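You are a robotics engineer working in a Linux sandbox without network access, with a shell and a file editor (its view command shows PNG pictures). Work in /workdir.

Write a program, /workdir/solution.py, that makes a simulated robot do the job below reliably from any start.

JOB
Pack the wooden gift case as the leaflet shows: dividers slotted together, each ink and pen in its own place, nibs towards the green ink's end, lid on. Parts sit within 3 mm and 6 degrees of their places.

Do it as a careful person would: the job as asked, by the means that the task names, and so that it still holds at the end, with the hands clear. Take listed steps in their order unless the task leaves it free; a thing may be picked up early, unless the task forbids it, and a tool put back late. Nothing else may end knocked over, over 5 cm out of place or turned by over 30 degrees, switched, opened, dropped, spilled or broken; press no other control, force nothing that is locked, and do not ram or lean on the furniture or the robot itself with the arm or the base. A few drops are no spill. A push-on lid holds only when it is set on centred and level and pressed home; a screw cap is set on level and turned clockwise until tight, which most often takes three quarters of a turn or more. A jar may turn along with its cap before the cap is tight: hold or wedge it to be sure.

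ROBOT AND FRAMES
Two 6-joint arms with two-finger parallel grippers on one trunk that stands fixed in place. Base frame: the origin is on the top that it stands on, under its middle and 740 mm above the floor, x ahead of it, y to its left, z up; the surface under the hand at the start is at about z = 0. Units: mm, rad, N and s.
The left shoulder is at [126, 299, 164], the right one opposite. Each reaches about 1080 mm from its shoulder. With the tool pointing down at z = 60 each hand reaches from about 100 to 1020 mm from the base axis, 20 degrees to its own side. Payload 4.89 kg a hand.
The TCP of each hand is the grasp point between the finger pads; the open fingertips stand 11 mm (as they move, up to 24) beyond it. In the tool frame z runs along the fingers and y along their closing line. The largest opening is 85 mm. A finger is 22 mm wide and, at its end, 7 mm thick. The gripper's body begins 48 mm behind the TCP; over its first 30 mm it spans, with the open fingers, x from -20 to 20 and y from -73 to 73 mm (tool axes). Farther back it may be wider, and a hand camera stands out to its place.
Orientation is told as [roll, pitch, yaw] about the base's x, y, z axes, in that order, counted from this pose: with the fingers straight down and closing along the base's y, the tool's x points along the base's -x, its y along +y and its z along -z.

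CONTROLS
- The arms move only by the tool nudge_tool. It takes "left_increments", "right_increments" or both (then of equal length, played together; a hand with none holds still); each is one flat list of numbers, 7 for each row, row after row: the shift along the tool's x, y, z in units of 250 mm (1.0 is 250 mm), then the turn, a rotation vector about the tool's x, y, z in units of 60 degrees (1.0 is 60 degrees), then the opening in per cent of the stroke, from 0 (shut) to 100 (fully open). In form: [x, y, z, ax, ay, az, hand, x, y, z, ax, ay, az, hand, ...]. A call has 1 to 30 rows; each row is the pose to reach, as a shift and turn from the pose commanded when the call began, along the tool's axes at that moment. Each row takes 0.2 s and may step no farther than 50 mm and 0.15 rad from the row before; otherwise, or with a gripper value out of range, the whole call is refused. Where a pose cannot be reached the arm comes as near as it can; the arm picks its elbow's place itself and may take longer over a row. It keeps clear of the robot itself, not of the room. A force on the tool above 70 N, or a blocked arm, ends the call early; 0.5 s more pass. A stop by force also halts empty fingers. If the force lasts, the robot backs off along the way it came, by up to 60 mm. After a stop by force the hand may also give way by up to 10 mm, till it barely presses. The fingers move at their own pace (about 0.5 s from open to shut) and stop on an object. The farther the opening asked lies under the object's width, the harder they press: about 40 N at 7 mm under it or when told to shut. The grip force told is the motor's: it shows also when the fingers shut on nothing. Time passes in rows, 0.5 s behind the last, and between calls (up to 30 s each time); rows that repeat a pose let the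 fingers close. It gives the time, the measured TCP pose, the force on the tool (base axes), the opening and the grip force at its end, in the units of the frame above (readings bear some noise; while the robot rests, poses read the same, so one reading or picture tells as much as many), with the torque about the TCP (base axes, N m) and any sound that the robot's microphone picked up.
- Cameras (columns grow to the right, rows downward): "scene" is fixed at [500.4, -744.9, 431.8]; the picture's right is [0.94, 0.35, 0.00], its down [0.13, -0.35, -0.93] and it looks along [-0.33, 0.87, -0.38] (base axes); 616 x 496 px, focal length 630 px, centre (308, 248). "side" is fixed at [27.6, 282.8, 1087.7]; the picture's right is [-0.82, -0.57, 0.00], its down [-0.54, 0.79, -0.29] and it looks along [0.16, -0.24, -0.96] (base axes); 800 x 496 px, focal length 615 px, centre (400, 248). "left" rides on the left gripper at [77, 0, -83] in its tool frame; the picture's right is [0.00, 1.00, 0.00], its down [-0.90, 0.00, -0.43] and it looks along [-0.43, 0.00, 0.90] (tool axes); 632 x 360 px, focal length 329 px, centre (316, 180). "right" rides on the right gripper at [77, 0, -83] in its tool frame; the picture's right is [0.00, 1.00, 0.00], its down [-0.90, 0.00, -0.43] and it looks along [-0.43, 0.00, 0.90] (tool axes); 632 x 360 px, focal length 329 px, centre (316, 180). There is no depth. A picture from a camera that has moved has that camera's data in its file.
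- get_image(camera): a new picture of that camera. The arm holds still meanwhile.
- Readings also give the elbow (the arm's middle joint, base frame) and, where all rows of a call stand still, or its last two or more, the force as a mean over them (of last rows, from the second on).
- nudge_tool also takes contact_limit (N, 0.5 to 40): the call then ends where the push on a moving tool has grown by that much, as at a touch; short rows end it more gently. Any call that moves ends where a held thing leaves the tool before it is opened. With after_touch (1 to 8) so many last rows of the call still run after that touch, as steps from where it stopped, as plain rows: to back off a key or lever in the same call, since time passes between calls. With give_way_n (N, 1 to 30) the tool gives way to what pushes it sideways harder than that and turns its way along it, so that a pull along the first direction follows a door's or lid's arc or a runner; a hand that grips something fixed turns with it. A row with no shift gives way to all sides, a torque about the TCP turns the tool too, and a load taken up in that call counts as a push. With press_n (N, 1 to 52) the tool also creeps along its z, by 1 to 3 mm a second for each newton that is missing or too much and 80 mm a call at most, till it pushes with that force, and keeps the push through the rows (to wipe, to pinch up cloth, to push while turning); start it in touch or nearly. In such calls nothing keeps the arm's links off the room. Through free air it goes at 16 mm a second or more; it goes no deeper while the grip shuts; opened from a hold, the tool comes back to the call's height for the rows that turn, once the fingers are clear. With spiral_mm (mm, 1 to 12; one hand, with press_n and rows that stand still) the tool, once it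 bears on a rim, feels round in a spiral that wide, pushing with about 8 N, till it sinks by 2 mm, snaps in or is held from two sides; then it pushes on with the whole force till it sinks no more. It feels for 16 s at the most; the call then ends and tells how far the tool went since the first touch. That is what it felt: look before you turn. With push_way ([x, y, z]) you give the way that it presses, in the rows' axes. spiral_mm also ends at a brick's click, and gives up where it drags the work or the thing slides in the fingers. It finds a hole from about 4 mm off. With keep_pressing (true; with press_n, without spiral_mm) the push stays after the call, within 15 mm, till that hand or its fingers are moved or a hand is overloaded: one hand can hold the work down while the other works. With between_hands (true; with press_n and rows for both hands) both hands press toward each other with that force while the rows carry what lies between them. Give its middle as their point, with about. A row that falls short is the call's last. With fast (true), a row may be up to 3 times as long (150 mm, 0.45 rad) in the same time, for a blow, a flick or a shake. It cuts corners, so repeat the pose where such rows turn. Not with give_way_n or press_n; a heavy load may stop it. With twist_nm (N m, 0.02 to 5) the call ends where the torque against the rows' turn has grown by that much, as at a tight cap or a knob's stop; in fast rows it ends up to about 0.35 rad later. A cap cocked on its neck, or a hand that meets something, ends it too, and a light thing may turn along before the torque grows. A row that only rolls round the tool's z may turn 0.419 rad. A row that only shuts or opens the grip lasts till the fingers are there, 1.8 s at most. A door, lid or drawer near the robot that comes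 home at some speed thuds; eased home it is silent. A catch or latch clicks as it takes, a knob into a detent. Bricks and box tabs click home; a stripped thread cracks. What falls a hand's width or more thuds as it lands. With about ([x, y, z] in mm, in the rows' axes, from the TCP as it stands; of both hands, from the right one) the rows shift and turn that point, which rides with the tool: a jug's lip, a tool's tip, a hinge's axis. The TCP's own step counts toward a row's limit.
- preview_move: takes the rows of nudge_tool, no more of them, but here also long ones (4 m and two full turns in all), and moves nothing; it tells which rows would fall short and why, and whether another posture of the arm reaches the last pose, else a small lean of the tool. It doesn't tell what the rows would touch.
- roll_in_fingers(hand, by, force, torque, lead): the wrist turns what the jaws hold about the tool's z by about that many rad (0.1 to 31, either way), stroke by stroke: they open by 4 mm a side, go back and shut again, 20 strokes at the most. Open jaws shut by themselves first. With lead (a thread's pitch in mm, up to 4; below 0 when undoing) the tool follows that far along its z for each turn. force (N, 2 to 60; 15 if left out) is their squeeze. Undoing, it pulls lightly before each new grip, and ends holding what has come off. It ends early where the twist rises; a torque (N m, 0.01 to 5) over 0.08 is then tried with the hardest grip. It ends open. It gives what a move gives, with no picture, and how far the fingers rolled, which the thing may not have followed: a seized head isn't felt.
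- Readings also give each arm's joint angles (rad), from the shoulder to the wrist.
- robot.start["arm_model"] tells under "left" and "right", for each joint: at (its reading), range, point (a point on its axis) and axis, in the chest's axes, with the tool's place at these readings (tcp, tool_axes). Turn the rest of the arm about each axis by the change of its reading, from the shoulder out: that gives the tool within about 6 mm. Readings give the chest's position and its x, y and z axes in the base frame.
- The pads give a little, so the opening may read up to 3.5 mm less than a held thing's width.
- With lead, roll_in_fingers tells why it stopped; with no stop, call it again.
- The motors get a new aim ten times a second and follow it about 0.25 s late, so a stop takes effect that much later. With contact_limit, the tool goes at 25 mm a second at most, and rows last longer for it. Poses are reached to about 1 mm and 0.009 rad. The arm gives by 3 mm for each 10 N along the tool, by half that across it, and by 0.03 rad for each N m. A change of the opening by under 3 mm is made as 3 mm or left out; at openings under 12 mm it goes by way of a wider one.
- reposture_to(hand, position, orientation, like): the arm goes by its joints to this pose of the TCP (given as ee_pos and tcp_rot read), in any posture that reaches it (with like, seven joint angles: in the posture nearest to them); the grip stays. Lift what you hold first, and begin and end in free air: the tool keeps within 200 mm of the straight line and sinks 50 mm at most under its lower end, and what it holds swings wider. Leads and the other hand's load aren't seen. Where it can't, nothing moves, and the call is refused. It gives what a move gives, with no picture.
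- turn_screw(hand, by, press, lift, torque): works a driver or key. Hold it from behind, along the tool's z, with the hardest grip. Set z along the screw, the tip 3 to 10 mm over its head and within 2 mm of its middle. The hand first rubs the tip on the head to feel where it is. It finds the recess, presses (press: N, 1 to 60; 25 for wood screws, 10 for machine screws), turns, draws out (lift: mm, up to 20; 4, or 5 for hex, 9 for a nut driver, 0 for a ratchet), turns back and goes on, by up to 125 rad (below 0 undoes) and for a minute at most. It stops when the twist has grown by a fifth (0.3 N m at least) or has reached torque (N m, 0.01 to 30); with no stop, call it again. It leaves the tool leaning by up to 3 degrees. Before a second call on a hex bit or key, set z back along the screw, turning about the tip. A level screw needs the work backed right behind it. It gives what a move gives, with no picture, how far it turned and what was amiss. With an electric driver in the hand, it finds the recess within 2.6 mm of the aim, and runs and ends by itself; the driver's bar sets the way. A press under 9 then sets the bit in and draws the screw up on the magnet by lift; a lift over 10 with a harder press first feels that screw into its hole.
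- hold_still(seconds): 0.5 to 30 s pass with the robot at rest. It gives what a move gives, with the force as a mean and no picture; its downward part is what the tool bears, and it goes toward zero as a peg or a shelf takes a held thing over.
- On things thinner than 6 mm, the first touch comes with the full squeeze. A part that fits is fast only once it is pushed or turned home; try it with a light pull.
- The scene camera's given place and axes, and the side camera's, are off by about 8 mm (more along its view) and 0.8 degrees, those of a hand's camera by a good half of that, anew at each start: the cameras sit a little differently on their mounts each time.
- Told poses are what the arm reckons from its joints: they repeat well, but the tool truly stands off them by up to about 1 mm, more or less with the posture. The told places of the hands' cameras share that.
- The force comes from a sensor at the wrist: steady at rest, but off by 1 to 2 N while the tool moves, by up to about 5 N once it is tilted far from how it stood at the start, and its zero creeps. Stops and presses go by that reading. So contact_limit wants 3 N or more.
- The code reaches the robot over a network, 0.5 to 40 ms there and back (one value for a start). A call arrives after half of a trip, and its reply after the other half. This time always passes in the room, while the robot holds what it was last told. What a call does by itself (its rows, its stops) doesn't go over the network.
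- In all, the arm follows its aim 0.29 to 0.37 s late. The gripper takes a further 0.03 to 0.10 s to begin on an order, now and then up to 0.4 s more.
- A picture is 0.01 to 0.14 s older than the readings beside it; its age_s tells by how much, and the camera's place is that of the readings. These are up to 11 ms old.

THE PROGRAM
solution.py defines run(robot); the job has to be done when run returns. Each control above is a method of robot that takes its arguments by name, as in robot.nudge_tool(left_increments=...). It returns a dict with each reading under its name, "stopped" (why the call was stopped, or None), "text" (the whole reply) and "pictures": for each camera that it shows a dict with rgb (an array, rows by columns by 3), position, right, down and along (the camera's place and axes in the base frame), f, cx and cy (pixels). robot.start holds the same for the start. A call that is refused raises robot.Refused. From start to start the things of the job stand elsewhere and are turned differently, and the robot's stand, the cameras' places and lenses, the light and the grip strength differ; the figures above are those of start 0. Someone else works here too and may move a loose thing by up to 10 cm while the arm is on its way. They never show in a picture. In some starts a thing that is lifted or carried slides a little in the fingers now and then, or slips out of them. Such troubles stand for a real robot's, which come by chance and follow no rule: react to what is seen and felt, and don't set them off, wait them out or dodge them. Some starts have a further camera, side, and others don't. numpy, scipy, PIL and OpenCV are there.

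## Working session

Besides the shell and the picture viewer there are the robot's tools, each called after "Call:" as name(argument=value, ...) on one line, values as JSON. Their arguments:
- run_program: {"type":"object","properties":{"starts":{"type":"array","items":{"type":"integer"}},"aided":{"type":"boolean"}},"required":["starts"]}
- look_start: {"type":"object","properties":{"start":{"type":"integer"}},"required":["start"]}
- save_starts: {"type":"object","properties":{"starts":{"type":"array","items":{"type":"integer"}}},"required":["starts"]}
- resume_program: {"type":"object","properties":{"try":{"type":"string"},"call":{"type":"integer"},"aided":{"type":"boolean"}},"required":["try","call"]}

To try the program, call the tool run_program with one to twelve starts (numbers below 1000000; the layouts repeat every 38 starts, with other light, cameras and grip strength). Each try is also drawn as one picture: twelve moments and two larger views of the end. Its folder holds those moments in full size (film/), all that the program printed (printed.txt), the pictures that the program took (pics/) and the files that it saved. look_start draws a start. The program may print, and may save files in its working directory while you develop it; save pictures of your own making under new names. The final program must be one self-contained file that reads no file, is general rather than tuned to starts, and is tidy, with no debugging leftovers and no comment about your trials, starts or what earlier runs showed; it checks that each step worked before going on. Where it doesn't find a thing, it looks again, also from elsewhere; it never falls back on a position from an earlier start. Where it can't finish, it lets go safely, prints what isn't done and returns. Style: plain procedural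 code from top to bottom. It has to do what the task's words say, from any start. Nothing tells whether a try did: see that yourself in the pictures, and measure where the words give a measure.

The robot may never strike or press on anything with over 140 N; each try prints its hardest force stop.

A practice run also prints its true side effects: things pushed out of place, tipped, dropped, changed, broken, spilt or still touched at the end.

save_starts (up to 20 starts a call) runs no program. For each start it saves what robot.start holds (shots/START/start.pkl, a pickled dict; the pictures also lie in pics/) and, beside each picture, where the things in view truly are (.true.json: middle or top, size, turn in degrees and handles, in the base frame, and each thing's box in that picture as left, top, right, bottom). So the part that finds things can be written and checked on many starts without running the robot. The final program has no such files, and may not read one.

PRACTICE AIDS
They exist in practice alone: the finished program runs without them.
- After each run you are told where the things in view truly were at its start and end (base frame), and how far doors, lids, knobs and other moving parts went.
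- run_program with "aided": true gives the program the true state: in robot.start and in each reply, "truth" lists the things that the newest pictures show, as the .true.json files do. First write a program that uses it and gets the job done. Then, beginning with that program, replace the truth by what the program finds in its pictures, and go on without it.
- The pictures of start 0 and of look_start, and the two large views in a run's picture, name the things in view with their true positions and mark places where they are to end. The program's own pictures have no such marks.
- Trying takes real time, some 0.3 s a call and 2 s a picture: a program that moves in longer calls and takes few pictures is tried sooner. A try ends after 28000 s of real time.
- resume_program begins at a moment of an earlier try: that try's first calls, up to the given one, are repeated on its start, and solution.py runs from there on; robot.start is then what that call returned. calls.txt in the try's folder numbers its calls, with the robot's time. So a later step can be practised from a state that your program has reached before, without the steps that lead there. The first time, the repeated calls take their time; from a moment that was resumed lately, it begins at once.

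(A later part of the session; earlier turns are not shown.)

Call:
run_program(starts=[153,154,155,156,157,158,159,160,161,162,163,164])

```text
start 153: the program ran to its end; ended at 733 s after 526 calls; force stops 0; side effects: none; picture: runs/059_start153/film.png
truly, at the start (base frame, mm): wooden gift case middle [326.0, -122.0, 18.0], turned 3.0 degrees; long divider middle [365.0, 100.0, 19.0], turned -90.0 degrees; long divider middle [405.0, 100.0, 19.0], turned -90.0 degrees; notched divider middle [245.0, 100.0, 19.0], turned -90.0 degrees; notched divider middle [285.0, 100.0, 19.0], turned -90.0 degrees; notched divider middle [325.0, 100.0, 19.0], turned -90.0 degrees; small red ink bottle middle [173.0, -253.0, 26.0], turned 141.0 degrees; small orange ink bottle middle [321.0, -553.0, 26.0], turned 155.0 degrees; small yellow ink bottle middle [488.0, -148.0, 26.0], turned 112.0 degrees; small green ink bottle middle [179.0, -332.0, 26.0], turned 2.0 degrees; small teal ink bottle middle [517.0, -251.0, 26.0], turned -30.0 degrees; small blue ink bottle middle [134.0, -547.0, 26.0], turned -137.0 degrees; small purple ink bottle middle [282.0, -330.0, 26.0], turned 125.0 degrees; small pink ink bottle middle [176.0, -91.0, 26.0], turned -74.0 degrees; blue gift pen middle [468.0, 140.0, 23.0], turned -90.0 degrees; red gift pen middle [512.0, 140.0, 23.0], turned -90.0 degrees
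truly, at the end (base frame, mm): wooden gift case middle [327.0, -114.0, 18.0], turned 3.0 degrees; long divider middle [329.0, -145.0, 20.0], turned 3.0 degrees; long divider middle [325.0, -82.0, 20.0], turned 3.0 degrees; notched divider middle [283.0, -115.0, 20.0], turned -87.0 degrees; notched divider middle [371.0, -112.0, 20.0], turned -87.0 degrees; notched divider middle [327.0, -113.0, 20.0], turned -87.0 degrees; small red ink bottle middle [259.0, -63.0, 31.0], turned 144.0 degrees; small orange ink bottle middle [302.0, -61.0, 31.0], turned -102.0 degrees; small yellow ink bottle middle [346.0, -59.0, 31.0], turned 134.0 degrees; small green ink bottle middle [391.0, -57.0, 31.0], turned 165.0 degrees; small teal ink bottle middle [264.0, -171.0, 31.0], turned -8.0 degrees; small blue ink bottle middle [306.0, -169.0, 31.0], turned 86.0 degrees; small purple ink bottle middle [351.0, -166.0, 31.0], turned -173.0 degrees; small pink ink bottle middle [395.0, -164.0, 31.0], turned -91.0 degrees; blue gift pen middle [326.0, -101.0, 30.0], turned 3.0 degrees; red gift pen middle [327.0, -126.0, 30.0], turned 7.0 degrees
The case is packed and closed.

start 154: the program ran to its end; ended at 812 s after 553 calls; force stops 0; side effects: none; picture: runs/059_start154/film.png
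truly, at the start (base frame, mm): wooden gift case middle [300.0, 142.0, 18.0], turned 92.0 degrees; long divider middle [315.0, 350.0, 19.0], turned -90.0 degrees; long divider middle [355.0, 350.0, 19.0], turned -90.0 degrees; notched divider middle [195.0, 350.0, 19.0], turned -90.0 degrees; notched divider middle [235.0, 350.0, 19.0], turned -90.0 degrees; notched divider middle [275.0, 350.0, 19.0], turned -90.0 degrees; small red ink bottle middle [172.0, -19.0, 26.0], turned 157.0 degrees; small orange ink bottle middle [144.0, -292.0, 26.0], turned -21.0 degrees; small yellow ink bottle middle [274.0, -386.0, 26.0], turned 59.0 degrees; small green ink bottle middle [421.0, -22.0, 26.0], turned -167.0 degrees; small teal ink bottle middle [165.0, -141.0, 26.0], turned -6.0 degrees; small blue ink bottle middle [53.0, 85.0, 26.0], turned 7.0 degrees; small purple ink bottle middle [323.0, -22.0, 26.0], turned -46.0 degrees; small pink ink bottle middle [152.0, 111.0, 26.0], turned 13.0 degrees; blue gift pen middle [418.0, 390.0, 23.0], turned -90.0 degrees; red gift pen middle [462.0, 390.0, 23.0], turned -90.0 degrees
truly, at the end (base frame, mm): wooden gift case middle [290.0, 142.0, 18.0], turned 91.0 degrees; long divider middle [323.0, 143.0, 20.0], turned 91.0 degrees; long divider middle [259.0, 142.0, 20.0], turned 91.0 degrees; notched divider middle [291.0, 98.0, 20.0], turned 1.0 degrees; notched divider middle [290.0, 186.0, 20.0], turned -179.0 degrees; notched divider middle [291.0, 142.0, 20.0], turned 1.0 degrees; small red ink bottle middle [238.0, 76.0, 31.0], turned 168.0 degrees; small orange ink bottle middle [237.0, 119.0, 31.0], turned 70.0 degrees; small yellow ink bottle middle [236.0, 164.0, 31.0], turned -70.0 degrees; small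 green ink bottle middle [237.0, 206.0, 31.0], turned -155.0 degrees; small teal ink bottle middle [347.0, 76.0, 31.0], turned 25.0 degrees; small blue ink bottle middle [344.0, 121.0, 31.0], turned 74.0 degrees; small purple ink bottle middle [344.0, 165.0, 31.0], turned -35.0 degrees; small pink ink bottle middle [344.0, 208.0, 31.0], turned 43.0 degrees; blue gift pen middle [278.0, 141.0, 30.0], turned 92.0 degrees; red gift pen middle [303.0, 141.0, 30.0], turned 87.0 degrees
The case is packed and closed.

start 155: the program ran to its end; ended at 753 s after 515 calls; force stops 0; side effects: none; picture: runs/059_start155/film.png
truly, at the start (base frame, mm): wooden gift case middle [391.0, 102.0, 18.0], turned -13.0 degrees; long divider middle [365.0, 350.0, 19.0], turned -90.0 degrees; long divider middle [405.0, 350.0, 19.0], turned -90.0 degrees; notched divider middle [245.0, 350.0, 19.0], turned -90.0 degrees; notched divider middle [285.0, 350.0, 19.0], turned -90.0 degrees; notched divider middle [325.0, 350.0, 19.0], turned -90.0 degrees; small red ink bottle middle [283.0, -177.0, 26.0], turned -30.0 degrees; small orange ink bottle middle [195.0, -211.0, 26.0], turned 69.0 degrees; small yellow ink bottle middle [302.0, -340.0, 26.0], turned 146.0 degrees; small green ink bottle middle [102.0, -7.0, 26.0], turned -113.0 degrees; small teal ink bottle middle [275.0, -247.0, 26.0], turned 37.0 degrees; small blue ink bottle middle [403.0, -70.0, 26.0], turned -129.0 degrees; small purple ink bottle middle [123.0, 91.0, 26.0], turned 20.0 degrees; small pink ink bottle middle [204.0, 131.0, 26.0], turned 57.0 degrees; blue gift pen middle [467.0, 361.0, 23.0], turned -95.0 degrees; red gift pen middle [512.0, 390.0, 23.0], turned -90.0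 degrees
truly, at the end (base frame, mm): wooden gift case middle [384.0, 110.0, 18.0], turned -13.0 degrees; long divider middle [391.0, 141.0, 20.0], turned 167.0 degrees; long divider middle [377.0, 79.0, 20.0], turned 167.0 degrees; notched divider middle [426.0, 100.0, 20.0], turned 77.0 degrees; notched divider middle [341.0, 120.0, 20.0], turned 77.0 degrees; notched divider middle [384.0, 110.0, 20.0], turned 77.0 degrees; small red ink bottle middle [433.0, 42.0, 31.0], turned 57.0 degrees; small orange ink bottle middle [392.0, 52.0, 31.0], turned 95.0 degrees; small yellow ink bottle middle [351.0, 63.0, 31.0], turned -147.0 degrees; small green ink bottle middle [307.0, 73.0, 31.0], turned -67.0 degrees; small teal ink bottle middle [461.0, 146.0, 31.0], turned 84.0 degrees; small blue ink bottle middle [418.0, 158.0, 31.0], turned -102.0 degrees; small purple ink bottle middle [375.0, 167.0, 31.0], turned -33.0 degrees; small pink ink bottle middle [332.0, 177.0, 31.0], turned 4.0 degrees; blue gift pen middle [382.0, 98.0, 30.0], turned 167.0 degrees; red gift pen middle [388.0, 121.0, 30.0], turned 168.0 degrees
The case is packed and closed.

start 156: the program ran to its end; ended at 453 s after 351 calls; force stops 0; side effects: none; picture: runs/059_start156/film.png
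truly, at the start (base frame, mm): wooden gift case middle [333.0, 62.0, 18.0], turned 168.0 degrees; long divider middle [365.0, 300.0, 19.0], turned -90.0 degrees; long divider middle [405.0, 300.0, 19.0], turned -90.0 degrees; notched divider middle [245.0, 300.0, 19.0], turned -90.0 degrees; notched divider middle [285.0, 300.0, 19.0], turned -90.0 degrees; notched divider middle [325.0, 300.0, 19.0], turned -90.0 degrees; small red ink bottle middle [159.0, -282.0, 26.0], turned 85.0 degrees; small orange ink bottle middle [236.0, -253.0, 26.0], turned -107.0 degrees; small yellow ink bottle middle [429.0, -415.0, 26.0], turned 67.0 degrees; small green ink bottle middle [318.0, -130.0, 26.0], turned -13.0 degrees; small teal ink bottle middle [229.0, -474.0, 26.0], turned -154.0 degrees; small blue ink bottle middle [153.0, -3.0, 26.0], turned 177.0 degrees; small purple ink bottle middle [475.0, -80.0, 26.0], turned -11.0 degrees; small pink ink bottle middle [235.0, -344.0, 26.0], turned -174.0 degrees; blue gift pen middle [468.0, 340.0, 23.0], turned -90.0 degrees; red gift pen middle [512.0, 340.0, 23.0], turned -90.0 degrees
truly, at the end (base frame, mm): wooden gift case middle [330.0, 63.0, 18.0], turned 167.0 degrees; long divider middle [337.0, 94.0, 20.0], turned 167.0 degrees; long divider middle [323.0, 32.0, 20.0], turned 167.0 degrees; notched divider middle [373.0, 53.0, 20.0], turned 77.0 degrees; notched divider middle [287.0, 73.0, 20.0], turned -103.0 degrees; notched divider middle [330.0, 63.0, 20.0], turned 77.0 degrees; small red ink bottle middle [159.0, -282.0, 26.0], turned 85.0 degrees; small orange ink bottle middle [236.0, -253.0, 26.0], turned -107.0 degrees; small yellow ink bottle middle [429.0, -415.0, 26.0], turned 67.0 degrees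; small green ink bottle middle [318.0, -130.0, 26.0], turned -13.0 degrees; small teal ink bottle middle [229.0, -474.0, 26.0], turned -154.0 degrees; small blue ink bottle middle [153.0, -3.0, 26.0], turned 177.0 degrees; small purple ink bottle middle [475.0, -80.0, 26.0], turned -11.0 degrees; small pink ink bottle middle [235.0, -344.0, 26.0], turned -174.0 degrees; blue gift pen middle [329.0, 52.0, 30.0], turned 164.0 degrees; red gift pen middle [512.0, 340.0, 23.0], turned -90.0 degrees
red pen: neither hand can make this move
red pen: neither hand can make this move
red pen: neither hand can make this move
red pen: neither hand can make this move
red pen: neither hand can make this move
red pen: neither hand can make this move
red pen: neither hand can make this move
red pen: neither hand can make this move
Not done: red pen, red ink, orange ink, yellow ink, green ink, teal ink, blue ink, purple ink, pink ink, lid

start 157: the program ran to its end; ended at 784 s after 535 calls; force stops 0; side effects: none; picture: runs/059_start157/film.png
truly, at the start (base frame, mm): wooden gift case middle [430.0, 47.0, 18.0], turned 0.0 degrees; long divider middle [365.0, 350.0, 19.0], turned -90.0 degrees; long divider middle [405.0, 350.0, 19.0], turned -90.0 degrees; notched divider middle [245.0, 350.0, 19.0], turned -90.0 degrees; notched divider middle [285.0, 350.0, 19.0], turned -90.0 degrees; notched divider middle [325.0, 350.0, 19.0], turned -90.0 degrees; small red ink bottle middle [186.0, -310.0, 26.0], turned 130.0 degrees; small orange ink bottle middle [184.0, -152.0, 26.0], turned -12.0 degrees; small yellow ink bottle middle [398.0, -368.0, 26.0], turned 60.0 degrees; small green ink bottle middle [93.0, 63.0, 26.0], turned -114.0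 degrees; small teal ink bottle middle [276.0, -220.0, 26.0], turned 57.0 degrees; small blue ink bottle middle [309.0, -76.0, 26.0], turned -175.0 degrees; small purple ink bottle middle [283.0, 34.0, 26.0], turned 43.0 degrees; small pink ink bottle middle [176.0, -8.0, 26.0], turned -161.0 degrees; blue gift pen middle [468.0, 390.0, 23.0], turned -90.0 degrees; red gift pen middle [512.0, 390.0, 23.0], turned -90.0 degrees
truly, at the end (base frame, mm): wooden gift case middle [424.0, 50.0, 18.0], turned -1.0 degrees; long divider middle [424.0, 19.0, 20.0], turned 179.0 degrees; long divider middle [424.0, 83.0, 20.0], turned 179.0 degrees; notched divider middle [380.0, 51.0, 20.0], turned 90.0 degrees; notched divider middle [468.0, 50.0, 20.0], turned 89.0 degrees; notched divider middle [424.0, 51.0, 20.0], turned 90.0 degrees; small red ink bottle middle [358.0, 104.0, 31.0], turned -50.0 degrees; small orange ink bottle middle [403.0, 104.0, 31.0], turned -13.0 degrees; small yellow ink bottle middle [446.0, 104.0, 31.0], turned 118.0 degrees; small green ink bottle middle [490.0, 103.0, 31.0], turned 68.0 degrees; small teal ink bottle middle [357.0, -3.0, 31.0], turned 76.0 degrees; small blue ink bottle middle [402.0, -4.0, 31.0], turned -175.0 degrees; small purple ink bottle middle [445.0, -5.0, 31.0], turned 43.0 degrees; blue gift pen middle [423.0, 63.0, 30.0], turned 0.0 degrees; red gift pen middle [423.0, 39.0, 30.0], turned 1.0 degrees; window lid middle [424.0, 50.0, 56.0], turned 179.0 degrees
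The case is packed and closed.

start 158: the program ran to its end; ended at 811 s after 550 calls; force stops 0; side effects: none; picture: runs/059_start158/film.png
truly, at the start (base frame, mm): wooden gift case middle [126.0, 176.0, 18.0], turned -74.0 degrees; long divider middle [365.0, 400.0, 19.0], turned -90.0 degrees; long divider middle [405.0, 400.0, 19.0], turned -90.0 degrees; notched divider middle [245.0, 400.0, 19.0], turned -90.0 degrees; notched divider middle [285.0, 400.0, 19.0], turned -90.0 degrees; notched divider middle [325.0, 400.0, 19.0], turned -90.0 degrees; small red ink bottle middle [279.0, 195.0, 26.0], turned 137.0 degrees; small orange ink bottle middle [108.0, -250.0, 26.0], turned 17.0 degrees; small yellow ink bottle middle [412.0, 199.0, 26.0], turned 130.0 degrees; small green ink bottle middle [285.0, 56.0, 26.0], turned 140.0 degrees; small teal ink bottle middle [174.0, -166.0, 26.0], turned 102.0 degrees; small blue ink bottle middle [209.0, -10.0, 26.0], turned 9.0 degrees; small purple ink bottle middle [296.0, -132.0, 26.0], turned -86.0 degrees; small pink ink bottle middle [316.0, -11.0, 26.0], turned 155.0 degrees; blue gift pen middle [468.0, 440.0, 23.0], turned -90.0 degrees; red gift pen middle [512.0, 439.0, 23.0], turned -77.0 degrees
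truly, at the end (base frame, mm): wooden gift case middle [139.0, 171.0, 18.0], turned -75.0 degrees; long divider middle [170.0, 179.0, 20.0], turned -75.0 degrees; long divider middle [108.0, 162.0, 20.0], turned -75.0 degrees; notched divider middle [151.0, 128.0, 20.0], turned 15.0 degrees; notched divider middle [128.0, 214.0, 20.0], turned -165.0 degrees; notched divider middle [139.0, 171.0, 20.0], turned 15.0 degrees; small red ink bottle middle [105.0, 93.0, 31.0], turned 62.0 degrees; small orange ink bottle middle [92.0, 135.0, 31.0], turned 63.0 degrees; small green ink bottle middle [71.0, 221.0, 31.0], turned 65.0 degrees; small teal ink bottle middle [208.0, 121.0, 31.0], turned 128.0 degrees; small blue ink bottle middle [197.0, 164.0, 31.0], turned 35.0 degrees; small purple ink bottle middle [185.0, 208.0, 31.0], turned -81.0 degrees; small pink ink bottle middle [174.0, 249.0, 31.0], turned 121.0 degrees; blue gift pen middle [127.0, 167.0, 30.0], turned 105.0 degrees; red gift pen middle [151.0, 173.0, 30.0], turned 105.0 degrees; window lid middle [139.0, 171.0, 56.0], turned -74.0 degrees
The case is packed and closed.

start 159: the program ran to its end; ended at 797 s after 546 calls; force stops 0; side effects: none; picture: runs/059_start159/film.png
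truly, at the start (base frame, mm): wooden gift case middle [363.0, 156.0, 18.0], turned 158.0 degrees; long divider middle [365.0, 400.0, 19.0], turned -90.0 degrees; long divider middle [405.0, 400.0, 19.0], turned -90.0 degrees; notched divider middle [245.0, 400.0, 19.0], turned -90.0 degrees; notched divider middle [285.0, 400.0, 19.0], turned -90.0 degrees; notched divider middle [325.0, 400.0, 19.0], turned -90.0 degrees; small red ink bottle middle [434.0, 1.0, 26.0], turned -136.0 degrees; small orange ink bottle middle [253.0, -270.0, 26.0], turned -116.0 degrees; small yellow ink bottle middle [288.0, 8.0, 26.0], turned 91.0 degrees; small green ink bottle middle [208.0, 207.0, 26.0], turned -173.0 degrees; small teal ink bottle middle [223.0, -363.0, 26.0], turned 87.0 degrees; small blue ink bottle middle [224.0, -58.0, 26.0], turned 16.0 degrees; small purple ink bottle middle [38.0, -240.0, 26.0], turned 148.0 degrees; small pink ink bottle middle [198.0, 56.0, 26.0], turned -109.0 degrees; blue gift pen middle [471.0, 441.0, 23.0], turned -22.0 degrees; red gift pen middle [513.0, 463.0, 23.0], turned 77.0 degrees
truly, at the end (base frame, mm): wooden gift case middle [358.0, 152.0, 18.0], turned 158.0 degrees; long divider middle [370.0, 181.0, 20.0], turned 158.0 degrees; long divider middle [346.0, 122.0, 20.0], turned 158.0 degrees; notched divider middle [399.0, 135.0, 20.0], turned -112.0 degrees; notched divider middle [317.0, 168.0, 20.0], turned 68.0 degrees; notched divider middle [359.0, 151.0, 20.0], turned -112.0 degrees; small red ink bottle middle [399.0, 77.0, 31.0], turned -118.0 degrees; small orange ink bottle middle [359.0, 94.0, 31.0], turned -58.0 degrees; small yellow ink bottle middle [318.0, 110.0, 31.0], turned 110.0 degrees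; small green ink bottle middle [277.0, 127.0, 31.0], turned -175.0 degrees; small teal ink bottle middle [441.0, 177.0, 31.0], turned -87.0 degrees; small blue ink bottle middle [399.0, 193.0, 31.0], turned 24.0 degrees; small purple ink bottle middle [360.0, 211.0, 31.0], turned -49.0 degrees; small pink ink bottle middle [318.0, 227.0, 31.0], turned -51.0 degrees; blue gift pen middle [355.0, 141.0, 30.0], turned 157.0 degrees; red gift pen middle [363.0, 163.0, 30.0], turned 143.0 degrees
orange ink: it is not where it was seen before
The case is packed and closed.

start 160: the program ran to its end; ended at 824 s after 560 calls; force stops 0; side effects: none; picture: runs/059_start160/film.png
truly, at the start (base frame, mm): wooden gift case middle [227.0, 42.0, 18.0], turned 115.0 degrees; long divider middle [365.0, 300.0, 19.0], turned -90.0 degrees; long divider middle [405.0, 300.0, 19.0], turned -90.0 degrees; notched divider middle [245.0, 300.0, 19.0], turned -90.0 degrees; notched divider middle [285.0, 300.0, 19.0], turned -90.0 degrees; notched divider middle [325.0, 300.0, 19.0], turned -90.0 degrees; small red ink bottle middle [452.0, 19.0, 26.0], turned -2.0 degrees; small orange ink bottle middle [31.0, -224.0, 26.0], turned 23.0 degrees; small yellow ink bottle middle [391.0, 107.0, 26.0], turned 117.0 degrees; small green ink bottle middle [111.0, -309.0, 26.0], turned -148.0 degrees; small teal ink bottle middle [217.0, -241.0, 26.0], turned -116.0 degrees; small blue ink bottle middle [280.0, -407.0, 26.0], turned -175.0 degrees; small purple ink bottle middle [123.0, -141.0, 26.0], turned -21.0 degrees; small pink ink bottle middle [396.0, -51.0, 26.0], turned -152.0 degrees; blue gift pen middle [467.0, 364.0, 23.0], turned 87.0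 degrees; red gift pen middle [512.0, 340.0, 23.0], turned -90.0 degrees
truly, at the end (base frame, mm): wooden gift case middle [218.0, 41.0, 18.0], turned 115.0 degrees; long divider middle [247.0, 55.0, 20.0], turned 115.0 degrees; long divider middle [189.0, 28.0, 20.0], turned 115.0 degrees; notched divider middle [236.0, 1.0, 20.0], turned 25.0 degrees; notched divider middle [200.0, 82.0, 20.0], turned 25.0 degrees; notched divider middle [218.0, 41.0, 20.0], turned -155.0 degrees; small red ink bottle middle [196.0, -42.0, 31.0], turned -27.0 degrees; small orange ink bottle middle [177.0, -1.0, 31.0], turned 57.0 degrees; small yellow ink bottle middle [160.0, 37.0, 31.0], turned 112.0 degrees; small green ink bottle middle [142.0, 79.0, 31.0], turned -154.0 degrees; small teal ink bottle middle [294.0, 4.0, 31.0], turned 39.0 degrees; small blue ink bottle middle [276.0, 43.0, 31.0], turned -140.0 degrees; small purple ink bottle middle [258.0, 84.0, 31.0], turned -6.0 degrees; small pink ink bottle middle [239.0, 124.0, 31.0], turned -97.0 degrees; blue gift pen middle [207.0, 35.0, 30.0], turned 115.0 degrees; red gift pen middle [230.0, 46.0, 30.0], turned 109.0 degrees
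orange ink: it does not go down into its place
The case is packed and closed.

start 161: the program ran to its end; ended at 789 s after 556 calls; force stops 0; side effects: none; picture: runs/059_start161/film.png
truly, at the start (base frame, mm): wooden gift case middle [422.0, 52.0, 18.0], turned -173.0 degrees; long divider middle [365.0, 300.0, 19.0], turned -90.0 degrees; long divider middle [405.0, 300.0, 19.0], turned -90.0 degrees; notched divider middle [245.0, 300.0, 19.0], turned -90.0 degrees; notched divider middle [285.0, 300.0, 19.0], turned -90.0 degrees; notched divider middle [325.0, 300.0, 19.0], turned -90.0 degrees; small red ink bottle middle [279.0, -258.0, 26.0], turned -90.0 degrees; small orange ink bottle middle [416.0, -185.0, 26.0], turned 61.0 degrees; small yellow ink bottle middle [159.0, 52.0, 26.0], turned -165.0 degrees; small green ink bottle middle [227.0, 59.0, 26.0], turned 44.0 degrees; small teal ink bottle middle [394.0, -104.0, 26.0], turned 172.0 degrees; small blue ink bottle middle [194.0, -326.0, 26.0], turned 103.0 degrees; small purple ink bottle middle [172.0, -157.0, 26.0], turned -59.0 degrees; small pink ink bottle middle [469.0, -82.0, 26.0], turned 92.0 degrees; blue gift pen middle [468.0, 340.0, 23.0], turned -90.0 degrees; red gift pen middle [511.0, 357.0, 23.0], turned -136.0 degrees
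truly, at the end (base frame, mm): wooden gift case middle [416.0, 55.0, 18.0], turned -173.0 degrees; long divider middle [420.0, 23.0, 20.0], turned -173.0 degrees; long divider middle [412.0, 87.0, 20.0], turned -173.0 degrees; notched divider middle [372.0, 50.0, 20.0], turned 97.0 degrees; notched divider middle [460.0, 60.0, 20.0], turned -83.0 degrees; notched divider middle [416.0, 55.0, 20.0], turned 97.0 degrees; small red ink bottle middle [344.0, 101.0, 31.0], turned -43.0 degrees; small orange ink bottle middle [388.0, 105.0, 31.0], turned 88.0 degrees; small yellow ink bottle middle [431.0, 111.0, 31.0], turned -179.0 degrees; small green ink bottle middle [475.0, 116.0, 31.0], turned 31.0 degrees; small teal ink bottle middle [357.0, -6.0, 31.0], turned -162.0 degrees; small blue ink bottle middle [399.0, -2.0, 31.0], turned -91.0 degrees; small purple ink bottle middle [443.0, 3.0, 31.0], turned -73.0 degrees; small pink ink bottle middle [487.0, 8.0, 31.0], turned 99.0 degrees; blue gift pen middle [414.0, 66.0, 30.0], turned 11.0 degrees; red gift pen middle [416.0, 43.0, 30.0], turned -6.0 degrees
red pen: it does not go down into its notches
teal ink: it is not where it was seen before
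The case is packed and closed.

start 162: the program ran to its end; ended at 757 s after 534 calls; force stops 0; side effects: none; picture: runs/059_start162/film.png
truly, at the start (base frame, mm): wooden gift case middle [271.0, -24.0, 18.0], turned 173.0 degrees; long divider middle [365.0, 200.0, 19.0], turned -90.0 degrees; long divider middle [405.0, 200.0, 19.0], turned -90.0 degrees; notched divider middle [245.0, 200.0, 19.0], turned -90.0 degrees; notched divider middle [285.0, 200.0, 19.0], turned -90.0 degrees; notched divider middle [325.0, 200.0, 19.0], turned -90.0 degrees; small red ink bottle middle [275.0, -181.0, 26.0], turned -7.0 degrees; small orange ink bottle middle [78.0, -204.0, 26.0], turned 145.0 degrees; small yellow ink bottle middle [132.0, -280.0, 26.0], turned -148.0 degrees; small green ink bottle middle [469.0, -172.0, 26.0], turned -115.0 degrees; small teal ink bottle middle [232.0, -465.0, 26.0], turned -60.0 degrees; small blue ink bottle middle [232.0, -399.0, 26.0], turned -98.0 degrees; small purple ink bottle middle [335.0, -228.0, 26.0], turned -8.0 degrees; small pink ink bottle middle [200.0, -334.0, 26.0], turned -13.0 degrees; blue gift pen middle [466.0, 256.0, 23.0], turned -93.0 degrees; red gift pen middle [514.0, 266.0, 23.0], turned 84.0 degrees
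truly, at the end (base frame, mm): wooden gift case middle [270.0, -20.0, 18.0], turned 173.0 degrees; long divider middle [273.0, 11.0, 20.0], turned -7.0 degrees; long divider middle [266.0, -52.0, 20.0], turned -7.0 degrees; notched divider middle [313.0, -26.0, 20.0], turned -97.0 degrees; notched divider middle [226.0, -15.0, 20.0], turned -97.0 degrees; notched divider middle [270.0, -20.0, 20.0], turned -97.0 degrees; small red ink bottle middle [329.0, -82.0, 31.0], turned 5.0 degrees; small orange ink bottle middle [286.0, -77.0, 31.0], turned 78.0 degrees; small yellow ink bottle middle [243.0, -72.0, 31.0], turned 142.0 degrees; small green ink bottle middle [198.0, -66.0, 31.0], turned -82.0 degrees; small teal ink bottle middle [342.0, 25.0, 31.0], turned -47.0 degrees; small blue ink bottle middle [299.0, 30.0, 31.0], turned -85.0 degrees; small purple ink bottle middle [255.0, 36.0, 31.0], turned 24.0 degrees; small pink ink bottle middle [212.0, 41.0, 31.0], turned -160.0 degrees; blue gift pen middle [269.0, -34.0, 30.0], turned 170.0 degrees; red gift pen middle [272.0, -8.0, 30.0], turned 173.0 degrees
red ink: it is not where it was seen before
The case is packed and closed.

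start 163: the program ran to its end; ended at 766 s after 546 calls; force stops 0; side effects: none; picture: runs/059_start163/film.png
truly, at the start (base frame, mm): wooden gift case middle [329.0, -15.0, 18.0], turned -165.0 degrees; long divider middle [365.0, 200.0, 19.0], turned -90.0 degrees; long divider middle [405.0, 200.0, 19.0], turned -90.0 degrees; notched divider middle [245.0, 200.0, 19.0], turned -90.0 degrees; notched divider middle [285.0, 200.0, 19.0], turned -90.0 degrees; notched divider middle [325.0, 200.0, 19.0], turned -90.0 degrees; small red ink bottle middle [188.0, -175.0, 26.0], turned 16.0 degrees; small orange ink bottle middle [280.0, -177.0, 26.0], turned -110.0 degrees; small yellow ink bottle middle [482.0, -100.0, 26.0], turned 99.0 degrees; small green ink bottle middle [347.0, -215.0, 26.0], turned 91.0 degrees; small teal ink bottle middle [440.0, -287.0, 26.0], turned 59.0 degrees; small blue ink bottle middle [306.0, -463.0, 26.0], turned 98.0 degrees; small purple ink bottle middle [122.0, 2.0, 26.0], turned 83.0 degrees; small pink ink bottle middle [131.0, -288.0, 26.0], turned 160.0 degrees; blue gift pen middle [466.0, 255.0, 23.0], turned -92.0 degrees; red gift pen middle [512.0, 240.0, 23.0], turned -90.0 degrees
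truly, at the end (base frame, mm): wooden gift case middle [328.0, -17.0, 18.0], turned -167.0 degrees; long divider middle [335.0, -48.0, 20.0], turned 13.0 degrees; long divider middle [321.0, 15.0, 20.0], turned 13.0 degrees; notched divider middle [285.0, -27.0, 20.0], turned -77.0 degrees; notched divider middle [371.0, -6.0, 20.0], turned -77.0 degrees; notched divider middle [328.0, -16.0, 20.0], turned -77.0 degrees; small red ink bottle middle [252.0, 21.0, 31.0], turned 29.0 degrees; small orange ink bottle middle [295.0, 30.0, 31.0], turned -37.0 degrees; small yellow ink bottle middle [336.0, 41.0, 31.0], turned 93.0 degrees; small green ink bottle middle [379.0, 50.0, 31.0], turned 107.0 degrees; small teal ink bottle middle [276.0, -85.0, 31.0], turned 92.0 degrees; small blue ink bottle middle [319.0, -75.0, 31.0], turned 171.0 degrees; small purple ink bottle middle [362.0, -64.0, 31.0], turned -64.0 degrees; blue gift pen middle [324.0, -5.0, 30.0], turned 14.0 degrees; red gift pen middle [330.0, -29.0, 30.0], turned 9.0 degrees; window lid middle [328.0, -17.0, 56.0], turned -167.0 degrees
green ink: it is not where it was seen before
The case is packed and closed.

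start 164: the program ran to its end; ended at 694 s after 515 calls; force stops 0; side effects: none; picture: runs/059_start164/film.png
truly, at the start (base frame, mm): wooden gift case middle [333.0, 127.0, 18.0], turned -79.0 degrees; long divider middle [365.0, 400.0, 19.0], turned -90.0 degrees; long divider middle [405.0, 400.0, 19.0], turned -90.0 degrees; notched divider middle [245.0, 400.0, 19.0], turned -90.0 degrees; notched divider middle [285.0, 400.0, 19.0], turned -90.0 degrees; notched divider middle [325.0, 400.0, 19.0], turned -90.0 degrees; small red ink bottle middle [449.0, -91.0, 26.0], turned -19.0 degrees; small orange ink bottle middle [158.0, -197.0, 26.0], turned 159.0 degrees; small yellow ink bottle middle [196.0, -52.0, 26.0], turned -160.0 degrees; small green ink bottle middle [122.0, 134.0, 26.0], turned -8.0 degrees; small teal ink bottle middle [183.0, 46.0, 26.0], turned -60.0 degrees; small blue ink bottle middle [336.0, -123.0, 26.0], turned -21.0 degrees; small purple ink bottle middle [413.0, -19.0, 26.0], turned -79.0 degrees; small pink ink bottle middle [470.0, 128.0, 26.0], turned -91.0 degrees; blue gift pen middle [468.0, 440.0, 23.0], turned -90.0 degrees; red gift pen middle [512.0, 440.0, 23.0], turned -90.0 degrees
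truly, at the end (base frame, mm): wooden gift case middle [319.0, 130.0, 18.0], turned -80.0 degrees; long divider middle [351.0, 136.0, 20.0], turned 100.0 degrees; long divider middle [288.0, 124.0, 20.0], turned 100.0 degrees; notched divider middle [327.0, 87.0, 19.0], turned -170.0 degrees; notched divider middle [312.0, 174.0, 20.0], turned 10.0 degrees; notched divider middle [319.0, 130.0, 19.0], turned -170.0 degrees; small red ink bottle middle [277.0, 55.0, 31.0], turned -19.0 degrees; small orange ink bottle middle [270.0, 99.0, 31.0], turned 179.0 degrees; small yellow ink bottle middle [262.0, 142.0, 31.0], turned -140.0 degrees; small green ink bottle middle [255.0, 186.0, 31.0], turned 34.0 degrees; small teal ink bottle middle [350.0, 73.0, 47.0], turned -98.0 degrees; small blue ink bottle middle [336.0, -123.0, 26.0], turned -21.0 degrees; small purple ink bottle middle [413.0, -19.0, 26.0], turned -79.0 degrees; small pink ink bottle middle [470.0, 128.0, 26.0], turned -91.0 degrees; blue gift pen middle [306.0, 127.0, 30.0], turned 100.0 degrees; red gift pen middle [330.0, 131.0, 30.0], turned 107.0 degrees
green ink: it slipped out of the fingers
teal ink: it slipped out of the fingers
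teal ink: it lies where the fingers have no room
teal ink: it lies where the fingers have no room
teal ink: it lies where the fingers have no room
teal ink: it lies where the fingers have no room
teal ink: it lies where the fingers have no room
teal ink: it lies where the fingers have no room
teal ink: it lies where the fingers have no room
Not done: teal ink, blue ink, purple ink, pink ink, lid
```

```bash
cd /workdir && cat dev/p5_plan.py dev/p1_arm.py dev/p2_move.py
```

```text
# ---------------------------------------------------------------- choosing poses

PARK_HEADINGS = (1.2, 0.5, 1.6, 2.25, 2.7)
ROUND_ABOUT = np.radians([0, 30, -30, 60, -60, 90, -90, 120, -120, 150, -150, 180])
HOVER = 78.0            # things are carried this far above where they stand


def park_pose(hand, heading):
    """The arm folded close to its base; heading counts outward from straight ahead."""
    bearing = SIDE[hand] * (heading - np.arcsin(WRIST_OFFSET / 230))
    position = ARM_BASE[hand] * [1, 1, 0] + vec(230 * np.cos(bearing), 230 * np.sin(bearing), 320)
    return position, tool_axes(SIDE[hand] * heading)


def parks(hand):
    poses = {heading: park_pose(hand, heading) for heading in PARK_HEADINGS}
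    return {heading: all_balls(arm_shape(hand, *pose))
            for heading, pose in poses.items() if clearance(hand, *pose) > 10}


def park(hand, headings=PARK_HEADINGS):
    """Folds the arm at the first of these headings that it has a free way to, and tells whether there was one."""
    if now.parked[hand] in headings:
        return True
    rise(hand)
    for heading in headings:
        if try_travel(hand, *park_pose(hand, heading)):
            now.parked[hand] = heading
            return True
    return False


def take_turn(hand, heading=PARK_HEADINGS[0]):
    """Gets the other arm out of this hand's way."""
    other = other_hand(hand)
    if not (park(other, [heading]) or park(hand, PARK_HEADINGS[:3]) and park(other, [heading])):
        raise Trouble(f"the {other} arm cannot make way")
    now.busy, now.parked[hand] = hand, None


def rise(hand, height=125.0):
    position = now.aim[hand][0]
    if position[2] < height - 5:
        go(hand, position + (height - position[2]) * UP)


def ease(hand, pose, idle, rises=(0.0,)):
    """The room at a pose and above it, and a mark that also prefers an untwisted wrist."""
    room = min(clearance(hand, pose[0] + up * UP, pose[1], idle) for up in rises)
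    return room, min(room, 25) - (3 * abs(arm_shape(hand, *pose).joints[5]) if room > -150 else 0)


def view_pose(target, distance, yaw, slant, aside=0.0):
    axes = tool_axes(yaw, 0.447 - slant)
    return target - axes @ (CAMERA_AXES @ vec(aside, 0, distance) + CAMERA_AT), axes


def look_at(hand, target, distance, slant=0.15, yaws=None, aside=0.0):
    """Takes a picture of target from the nearest side that the arm can go to; None if there is none."""
    idle = idle_balls(hand)
    if yaws is None:
        yaws = tool_angles(now.aim[hand][1])[0] + ROUND_ABOUT
    for more_slant in (0, 0.25, -0.3):
        for yaw in yaws:
            pose = view_pose(target, distance, yaw, slant + more_slant, aside)
            if pose[0][2] > 95 and clearance(hand, *pose, idle) > 8:
                rise(hand)
                if try_travel(hand, *pose):
                    return take_picture(hand)
    return None


def best_viewer(target, distance, hands=HANDS):
    """Makes room for the hand that has the freest view of target, and tells which it is."""
    poses = [view_pose(target, distance, yaw, 0.15) for yaw in ROUND_ABOUT]
    options = []
    for hand in hands:
        for heading, idle in parks(other_hand(hand)).items():
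            views = min(sum(clearance(hand, *pose, idle) > 8 for pose in poses), 9)
            handy = 3 * (hand == now.busy) + (heading == now.parked[other_hand(hand)]) - 0.1 * heading
            options.append((views + handy - 9 * (clearance(hand, *poses[0]) < -150), hand, heading))
    _, hand, heading = max(options)
    take_turn(hand, heading)
    return hand


def grip(along, middle, lowest, lean, yaw=0.0):
    """An item's frame as the hand sees it, when pinched at (along, 0, middle) with the fingertips down to lowest."""
    axes = tool_axes(yaw, lean)
    beyond = (middle - lowest - 11 * abs(np.sin(lean))) / np.cos(lean)
    return -axes.T @ (vec(along, 0, middle) + (beyond - TIP_REACH) * axes[:, 2]), axes.T


def tool_for(held, frame):
    """The tool's pose at which a held item has this frame."""
    axes = frame[1] @ held[1].T
    return frame[0] - axes @ held[0], axes


def held_as(hand, frame):
    position, axes = tool_pose(hand)
    return (frame[0] - position) @ axes, axes.T @ frame[1]


def frame_of(hand, held):
    position, axes = tool_pose(hand)
    return position + axes @ held[0], axes @ held[1]


def choose_move(grips, sources, goals, hands=HANDS):
    """The best hand and grip, and where the other arm is to park. Sources and goals list equivalent frames."""
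    options = [(cost + (hand != now.busy) + 0.6 * (heading != now.parked[other_hand(hand)]) + 0.3 * heading,
                hand, heading, idle, held)
               for hand in hands for heading, idle in parks(other_hand(hand)).items() for cost, held in grips]
    best = Record(cost=np.inf)
    for cost, hand, heading, idle, held in sorted(options, key=lambda option: option[0]):
        chosen, room = [], 25.0
        for frames in (sources, goals):
            if cost + (25 - room) / 4 < best.cost and room > 2:
                marks = [ease(hand, tool_for(held, frame), idle, (0, HOVER)) for frame in frames]
                index = int(np.argmax([mark for _, mark in marks]))
                chosen, room = chosen + [index], min(room, marks[index][0])
        if len(chosen) == 2 and cost + (25 - room) / 4 < best.cost and room > 2:
            best = Record(cost=cost + (25 - room) / 4, hand=hand, heading=heading, held=held, source=chosen[0],
                          goal=chosen[1])
    return best


def plan_move(grips, sources, goals):
    """Chooses hand and grip for a move and gets the other arm out of the way."""
    plan = choose_move(grips, sources, goals)
    if plan.cost == np.inf:
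        raise Trouble("neither hand can make this move")
    take_turn(plan.hand, plan.heading)
    return plan

# ---------------------------------------------------------------- the arms' geometry

FINGERS_DOWN = np.diag([-1.0, 1.0, -1.0])
SIDE = {"left": 1, "right": -1}
ARM_BASE = {"left": vec(60, 420, 164), "right": vec(60, -420, 164)}
UPPER_ARM, FOREARM, WRIST_OFFSET, WRIST_LINK, HAND_LENGTH = 425.0, 392.0, 134.0, 100.0, 242.0
JOINT_RANGE = np.array([[-2.96, 2.96], [-1.65, 1.95], [0.3, 2.86], [-1.15, 4.76], [0.35, 2.79], [-3.05, 3.05]])
CAMERA_AT = vec(77, 0, -83)
CAMERA_AXES = np.array([[0, -0.9018, -0.4322], [1, 0, 0], [0, -0.4322, 0.9018]])
TIP_REACH = 24.0        # how far the nearly shut fingertips stand beyond the TCP
LOW_THINGS = 58.0       # nothing that is handled here stands higher


def tool_axes(yaw, lean=0.0, sway=0.0):
    """Fingers down, turned by yaw. A positive lean lifts the camera's side; sway tips along the closing line."""
    return about_z(yaw) @ turned([sway, 0, 0]) @ turned([0, lean, 0]) @ FINGERS_DOWN


def tool_angles(axes):
    """Yaw, lean and sway of these axes."""
    return Rotation.from_matrix(axes @ FINGERS_DOWN).as_euler("ZXY")[[0, 2, 1]]


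def balls(start, end, radius, count):
    share = np.linspace(0, 1, count)[:, None]
    return np.hstack([start + share * (np.asarray(end) - start), np.full((count, 1), float(radius))])


def moved_balls(some, frame):
    return np.hstack([frame[0] + some[:, :3] @ frame[1].T, some[:, 3:]])


NOTHING = np.array([[0, 0, -5000.0, 0]])
POLE = np.vstack([balls(vec(-5, 0, 0), vec(-5, 0, 30), 58, 2), balls(vec(-95, 0, 108), vec(50, 0, 108), 36, 7),
                  balls(vec(-8, 0, 120), vec(-165, 0, 900), 22, 27)])
HAND_BALLS = np.vstack([balls(vec(0, -48, -62), vec(0, 48, -62), 24, 4), balls(vec(0, 0, -120), vec(0, 0, -260), 40, 6),
                        balls(vec(45, 0, -112), vec(82, 0, -95), 19, 3)])


def arm_shape(hand, position, axes):
    """Joint angles and covering balls of the arm with its tool at this pose; None if out of reach."""
    side, base = SIDE[hand], ARM_BASE[hand]
    wrist = position - HAND_LENGTH * axes[:, 2]
    radius = np.hypot(*(wrist - base)[:2])
    if radius < WRIST_OFFSET + 15:
        return None
    heading = np.arctan2(*(wrist - base)[1::-1]) + side * np.arcsin(WRIST_OFFSET / radius)
    ahead, inward = vec(np.cos(heading), np.sin(heading), 0), side * vec(np.sin(heading), -np.cos(heading), 0)
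    link = side * unit(np.cross(inward, axes[:, 2]))
    knuckle = wrist - WRIST_LINK * link
    out, high = (knuckle - base) @ ahead, (knuckle - base)[2]
    bend = (out ** 2 + high ** 2 - UPPER_ARM ** 2 - FOREARM ** 2) / (2 * UPPER_ARM * FOREARM)
    if abs(bend) >= 1:
        return None
    bend = np.arccos(bend)
    lift = np.arctan2(out, high) - np.arctan2(FOREARM * np.sin(bend), UPPER_ARM + FOREARM * np.cos(bend))
    joints = vec(-side * heading, lift, bend, lift + bend + np.arctan2(link[2], link @ ahead),
                 np.arccos(-inward @ axes[:, 2]), side * np.arctan2(link @ -axes[:, 1], link @ -axes[:, 0]))
    elbow = base + UPPER_ARM * (np.sin(lift) * ahead + np.cos(lift) * UP)
    return Record(joints=joints, heading=heading, gripper=moved_balls(HAND_BALLS, (position, axes)),
                  forearm=balls(elbow + 7 * inward, knuckle - 127 * inward, 40, 14),
                  foot=balls(base - 150 * UP, base + 20 * UP, 63, 6),
                  upper=np.vstack([balls(base + 40 * inward, base + 155 * inward, 61, 4),
                                   balls(base + 138 * inward, elbow + 138 * inward, 52, 13)]),
                  elbow=balls(elbow + 25 * inward, elbow + 145 * inward, 58, 4),
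                  wrist=np.vstack([balls(knuckle - 145 * inward, knuckle, 42, 6),
                                   balls(knuckle - 20 * link, wrist, 42, 5)]))


def gap(first, second):
    return (cdist(first[:, :3], second[:, :3]) - first[:, 3:] - second[:, 3]).min()


def all_balls(shape):
    return np.vstack([shape.foot, shape.upper, shape.elbow, shape.forearm, shape.wrist, shape.gripper])


def rooms(hand, position, axes, other_arm=None):
    """The room, in mm, that the arm and its load have at this pose: to itself, its joints' ends and other things."""
    shape = arm_shape(hand, position, axes)
    if shape is None:
        return np.full(11, -200.0)
    far, near, whole = np.vstack([shape.wrist, shape.gripper]), np.vstack([shape.foot, shape.upper]), all_balls(shape)
    tips = balls(position - 30 * axes[:, 1], position + 30 * axes[:, 1], 16, 3)
    other_arm = NOTHING if other_arm is None else other_arm
    load = -NOTHING if now.load[hand] is None else moved_balls(now.load[hand], (position, axes))
    return vec(300 * min((shape.joints - JOINT_RANGE[:, 0]).min(), (JOINT_RANGE[:, 1] - shape.joints).min()),
               gap(np.vstack([far, shape.forearm[7:]]), near) - 26, gap(shape.gripper, shape.forearm) - 22,
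               gap(whole, POLE) - 5, gap(shape.upper, POLE) - 22, (far[:, 2] - far[:, 3]).min() - now.low_things + 10,
               (now.bounds - whole[:, :2] - whole[:, 3:]).min(), gap(whole, other_arm) - 55,
               gap(np.vstack([far, shape.forearm, tips]), now.tall_things),
               min([200] + [400 * np.linalg.norm(shape.joints - joints) - 70 for joints in now.refused[hand]]),
               gap(load, np.vstack([near, POLE, other_arm, now.tall_things])))


def clearance(hand, position, axes, other_arm=None):
    return rooms(hand, position, axes, other_arm).min()

# ---------------------------------------------------------------- moving

DETOURS = sorted((vec(bulge, swing, rise + 120 * abs(lean), yaw, lean, 0) for bulge in (0, 50, -50, 120, -120, 220)
                  for swing in (0, 0.3, -0.3)
                  for rise in (0, 60, 170) for yaw in (0, 0.5, -0.5) for lean in (0, 0.3, -0.3)),
                 key=lambda detour: np.linalg.norm(detour * [1, 400, 1.3, 200, 400, 0]))[:260]


def read(hand, name):
    return np.array(now.reading[f"{hand}_{name}"], float)


def tool_pose(hand):
    return read(hand, "ee_pos"), Rotation.from_euler("xyz", read(hand, "tcp_rot")).as_matrix() @ FINGERS_DOWN


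def other_hand(hand):
    return HANDS[1 - HANDS.index(hand)]


def idle_balls(hand):
    """Balls round the arm that is not this hand's."""
    other = other_hand(hand)
    return all_balls(arm_shape(other, *tool_pose(other)))


def as_rows(origin, poses, opening):
    rows, turn = [], np.zeros(3)
    for position, axes in poses:
        short_way = turn_between(origin[1], axes)
        long_way = short_way * (1 - 2 * np.pi / (np.linalg.norm(short_way) + 1e-9))
        turn = long_way if np.linalg.norm(turn) > 2 and turn @ short_way < 0 else short_way
        rows += [*(origin[1].T @ (position - origin[0]) / 250), *(turn / (np.pi / 3)), np.clip(opening / 0.85, 0, 100)]
    return [float(value) for value in rows]


def nearest_on(path, reached):
    """The pose along a path that lies nearest to the reached one."""
    poses = [pose for first, second in zip(path, path[1:]) for pose in line(first, second, 0.2)]
    return min(poses, key=lambda pose: np.linalg.norm(pose[0] - reached[0]))


def play(hand, poses, **options):
    """Runs the hand through these poses, a row each, and tells why it was stopped, if it was."""
    for first in range(0, len(poses), 22):
        path = [now.aim[hand]] + poses[first:first + 22]
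        rows = as_rows(path[0], path[1:], now.opening[hand])
        now.reading = now.robot.nudge_tool(**{hand + "_increments": rows}, **options)
        stopped = now.reading["stopped"] or ("out of reach" if "out of reach" in now.reading["text"] else None)
        now.aim[hand] = path[-1]
        if stopped == "out of reach":
            now.refused[hand].append(arm_shape(hand, *tool_pose(hand)).joints)
        if stopped:
            now.aim[hand] = nearest_on(path, tool_pose(hand)) if "as was asked" in stopped else tool_pose(hand)
        if stopped and "left the tool" in stopped:
            now.reading = now.robot.hold_still(seconds=0.6)     # the fingers have yet to close on nothing
        if now.load[hand] is not None and read(hand, "gripper_width") < 1:
            now.load[hand], now.lost_at = None, tool_pose(hand)[0]
            raise Slipped("it slipped out of the fingers")
        if stopped:
            return stopped
    return None


def mend_aim(hand):
    """The arm stops up to half a step of its drives off its aim; any more than that is a fault of the reckoning."""
    (position, axes), reached = now.aim[hand], tool_pose(hand)
    shift, turn = reached[0] - position, turn_between(axes, reached[1])
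    now.aim[hand] = (position + shift - 0.85 * shift.clip(-0.6, 0.6),
                     axes @ turned(turn - 0.85 * turn.clip(-0.005, 0.005)))


def line(start, goal, step=40.0):
    turn = turn_between(start[1], goal[1])
    count = int(max(np.linalg.norm(goal[0] - start[0]) / step, np.linalg.norm(turn) / 0.12)) + 1
    return [(start[0] + (goal[0] - start[0]) * k / count, start[1] @ turned(turn * k / count))
            for k in range(1, count + 1)]


def glide(hand, poses):
    """A move through free air that ends at rest."""
    stopped = play(hand, poses + poses[-1:] * 2)
    if stopped:
        raise Trouble(f"the {hand} arm was stopped on its way ({stopped})")
    mend_aim(hand)


def go(hand, position, axes=None, step=40.0):
    start = now.aim[hand]
    glide(hand, line(start, (position, start[1] if axes is None else axes), step))


def set_jaws(hand, opening):
    now.opening[hand] = opening
    play(hand, [now.aim[hand]] * 3)
    return float(read(hand, "gripper_width"))


def feel_way(hand, waypoints, step, limit):
    """Moves through the waypoints until the push has grown by limit. Tells how far above the last one it ended."""
    poses = [pose for start, goal in zip([now.aim[hand]] + waypoints, waypoints) for pose in line(start, goal, step)]
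    play(hand, poses + poses[-1:], contact_limit=limit)
    return tool_pose(hand)[0][2] - waypoints[-1][0][2]


def raised(pose, height):
    return pose[0] + height * UP, pose[1]


def round_the_base(hand, position, axes):
    """A pose as the wrist's distance and bearing from the arm's base, height, unwrapped yaw, lean and sway."""
    shape = arm_shape(hand, position, axes)
    wrist = position - HAND_LENGTH * axes[:, 2] - ARM_BASE[hand]
    yaw, lean, sway = tool_angles(axes)
    near = shape.heading + SIDE[hand] * shape.joints[5]
    return vec(np.hypot(*wrist[:2]), np.arctan2(wrist[1], wrist[0]), position[2], near + wrap(yaw - near), lean, sway)


def arc(hand, first, last, detour, count):
    """Poses that swing round the arm's base, with a detour that is widest near the middle."""
    poses = []
    for share in np.arange(1, count + 1) / count:
        radius, bearing, height, *angles = first + share * (last - first) + np.sin(np.pi * share) * detour
        axes = tool_axes(*angles)
        position = ARM_BASE[hand] + radius * vec(np.cos(bearing), np.sin(bearing), 0) + HAND_LENGTH * axes[:, 2]
        poses.append((vec(position[0], position[1], height), axes))
    return poses


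def reachable(hand, poses):
    """Asks the robot whether it can pass through these poses, and remembers the first one that it cannot."""
    poses = poses[::-(len(poses) // 30 + 1)][::-1]
    rows = as_rows(now.aim[hand], poses, now.opening[hand])
    short = re.search(r"row (\d+):", now.robot.preview_move(**{hand + "_increments": rows})["text"])
    if short:
        now.refused[hand].append(arm_shape(hand, *poses[int(short.group(1)) - 1]).joints)
    return not short


def route(hand, goal, idle):
    """Rows of a free way to a raised pose, or None."""
    start = now.aim[hand]
    first, last = round_the_base(hand, *start), round_the_base(hand, *goal)
    at_start, at_goal = rooms(hand, *start, idle), rooms(hand, *goal, idle)
    for detour in DETOURS:
        wanted = np.minimum(10.0, np.minimum(at_start, at_goal) - 2)
        if np.any(at_goal[:-1] < np.minimum(at_start[:-1], 0) - 8):
            break
        if all(np.all(rooms(hand, *pose, idle) >= wanted) for pose in arc(hand, first, last, detour, 20)):
            count, worst = 0, 2
            while worst > 1:
                count = int(count * worst) + 1
                poses = [start] + arc(hand, first, last, detour, count)
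                worst = max(max(np.linalg.norm(b[0] - a[0]) / 44, np.linalg.norm(turn_between(a[1], b[1])) / 0.135)
                            for a, b in zip(poses, poses[1:]))
            if reachable(hand, poses[1:]):
                return poses[1:]
            at_goal = rooms(hand, *goal, idle)
    return None


def try_travel(hand, position, axes):
    poses = None if arm_shape(hand, position, axes) is None else route(hand, (position, axes), idle_balls(hand))
    if poses is not None:
        now.parked[hand] = None
        glide(hand, poses)
    return poses is not None


def travel(hand, position, axes):
    if not try_travel(hand, position, axes):
        raise Trouble(f"no free way for the {hand} arm")


def begin(robot):
    now.robot, now.reading, now.tall_things, now.mount_fault = robot, robot.start, NOTHING, {}
    now.load, now.low_things = dict.fromkeys(HANDS), LOW_THINGS
    now.bounds, now.busy, now.parked = vec(900, 1100), "left", dict.fromkeys(HANDS)
    now.refused, now.lost_at = {hand: [] for hand in HANDS}, None
    now.aim = {hand: tool_pose(hand) for hand in HANDS}
    now.opening = {hand: 85.0 for hand in HANDS}
```

```bash
cd /workdir && python3 - <<'E'
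import cv2,numpy as np,glob,os
F=sorted(glob.glob('/workdir/runs/059_start156/pics/*.png'),key=lambda f:int(os.path.basename(f).split('_')[0]))
F=[f for f in F if 255<=int(os.path.basename(f).split('_')[0])]
print([os.path.basename(f) for f in F])
ims=[]
for f in F[:12]:
    im=cv2.resize(cv2.imread(f),None,fx=.7,fy=.7,interpolation=cv2.INTER_AREA); cv2.putText(im,os.path.basename(f),(4,18),0,.6,(0,255,255),2); ims.append(im)
while len(ims)%4: ims.append(ims[0]*0)
cv2.imwrite('/workdir/view/a.png',np.vstack([np.hstack(ims[i:i+4]) for i in range(0,len(ims),4)]))
E
```

```text
['257_left.png', '262_left.png', '277_left.png', '281_left.png', '292_left.png', '307_left.png', '311_left.png', '314_left.png', '318_left.png', '321_left.png', '324_left.png', '328_left.png', '331_left.png', '334_left.png', '339_left.png', '342_left.png', '345_left.png', '349_left.png', '352_left.png', '355_left.png', '359_left.png', '362_left.png', '365_left.png', '370_left.png', '373_left.png', '376_left.png', '380_left.png', '383_left.png', '386_left.png', '390_left.png']
```

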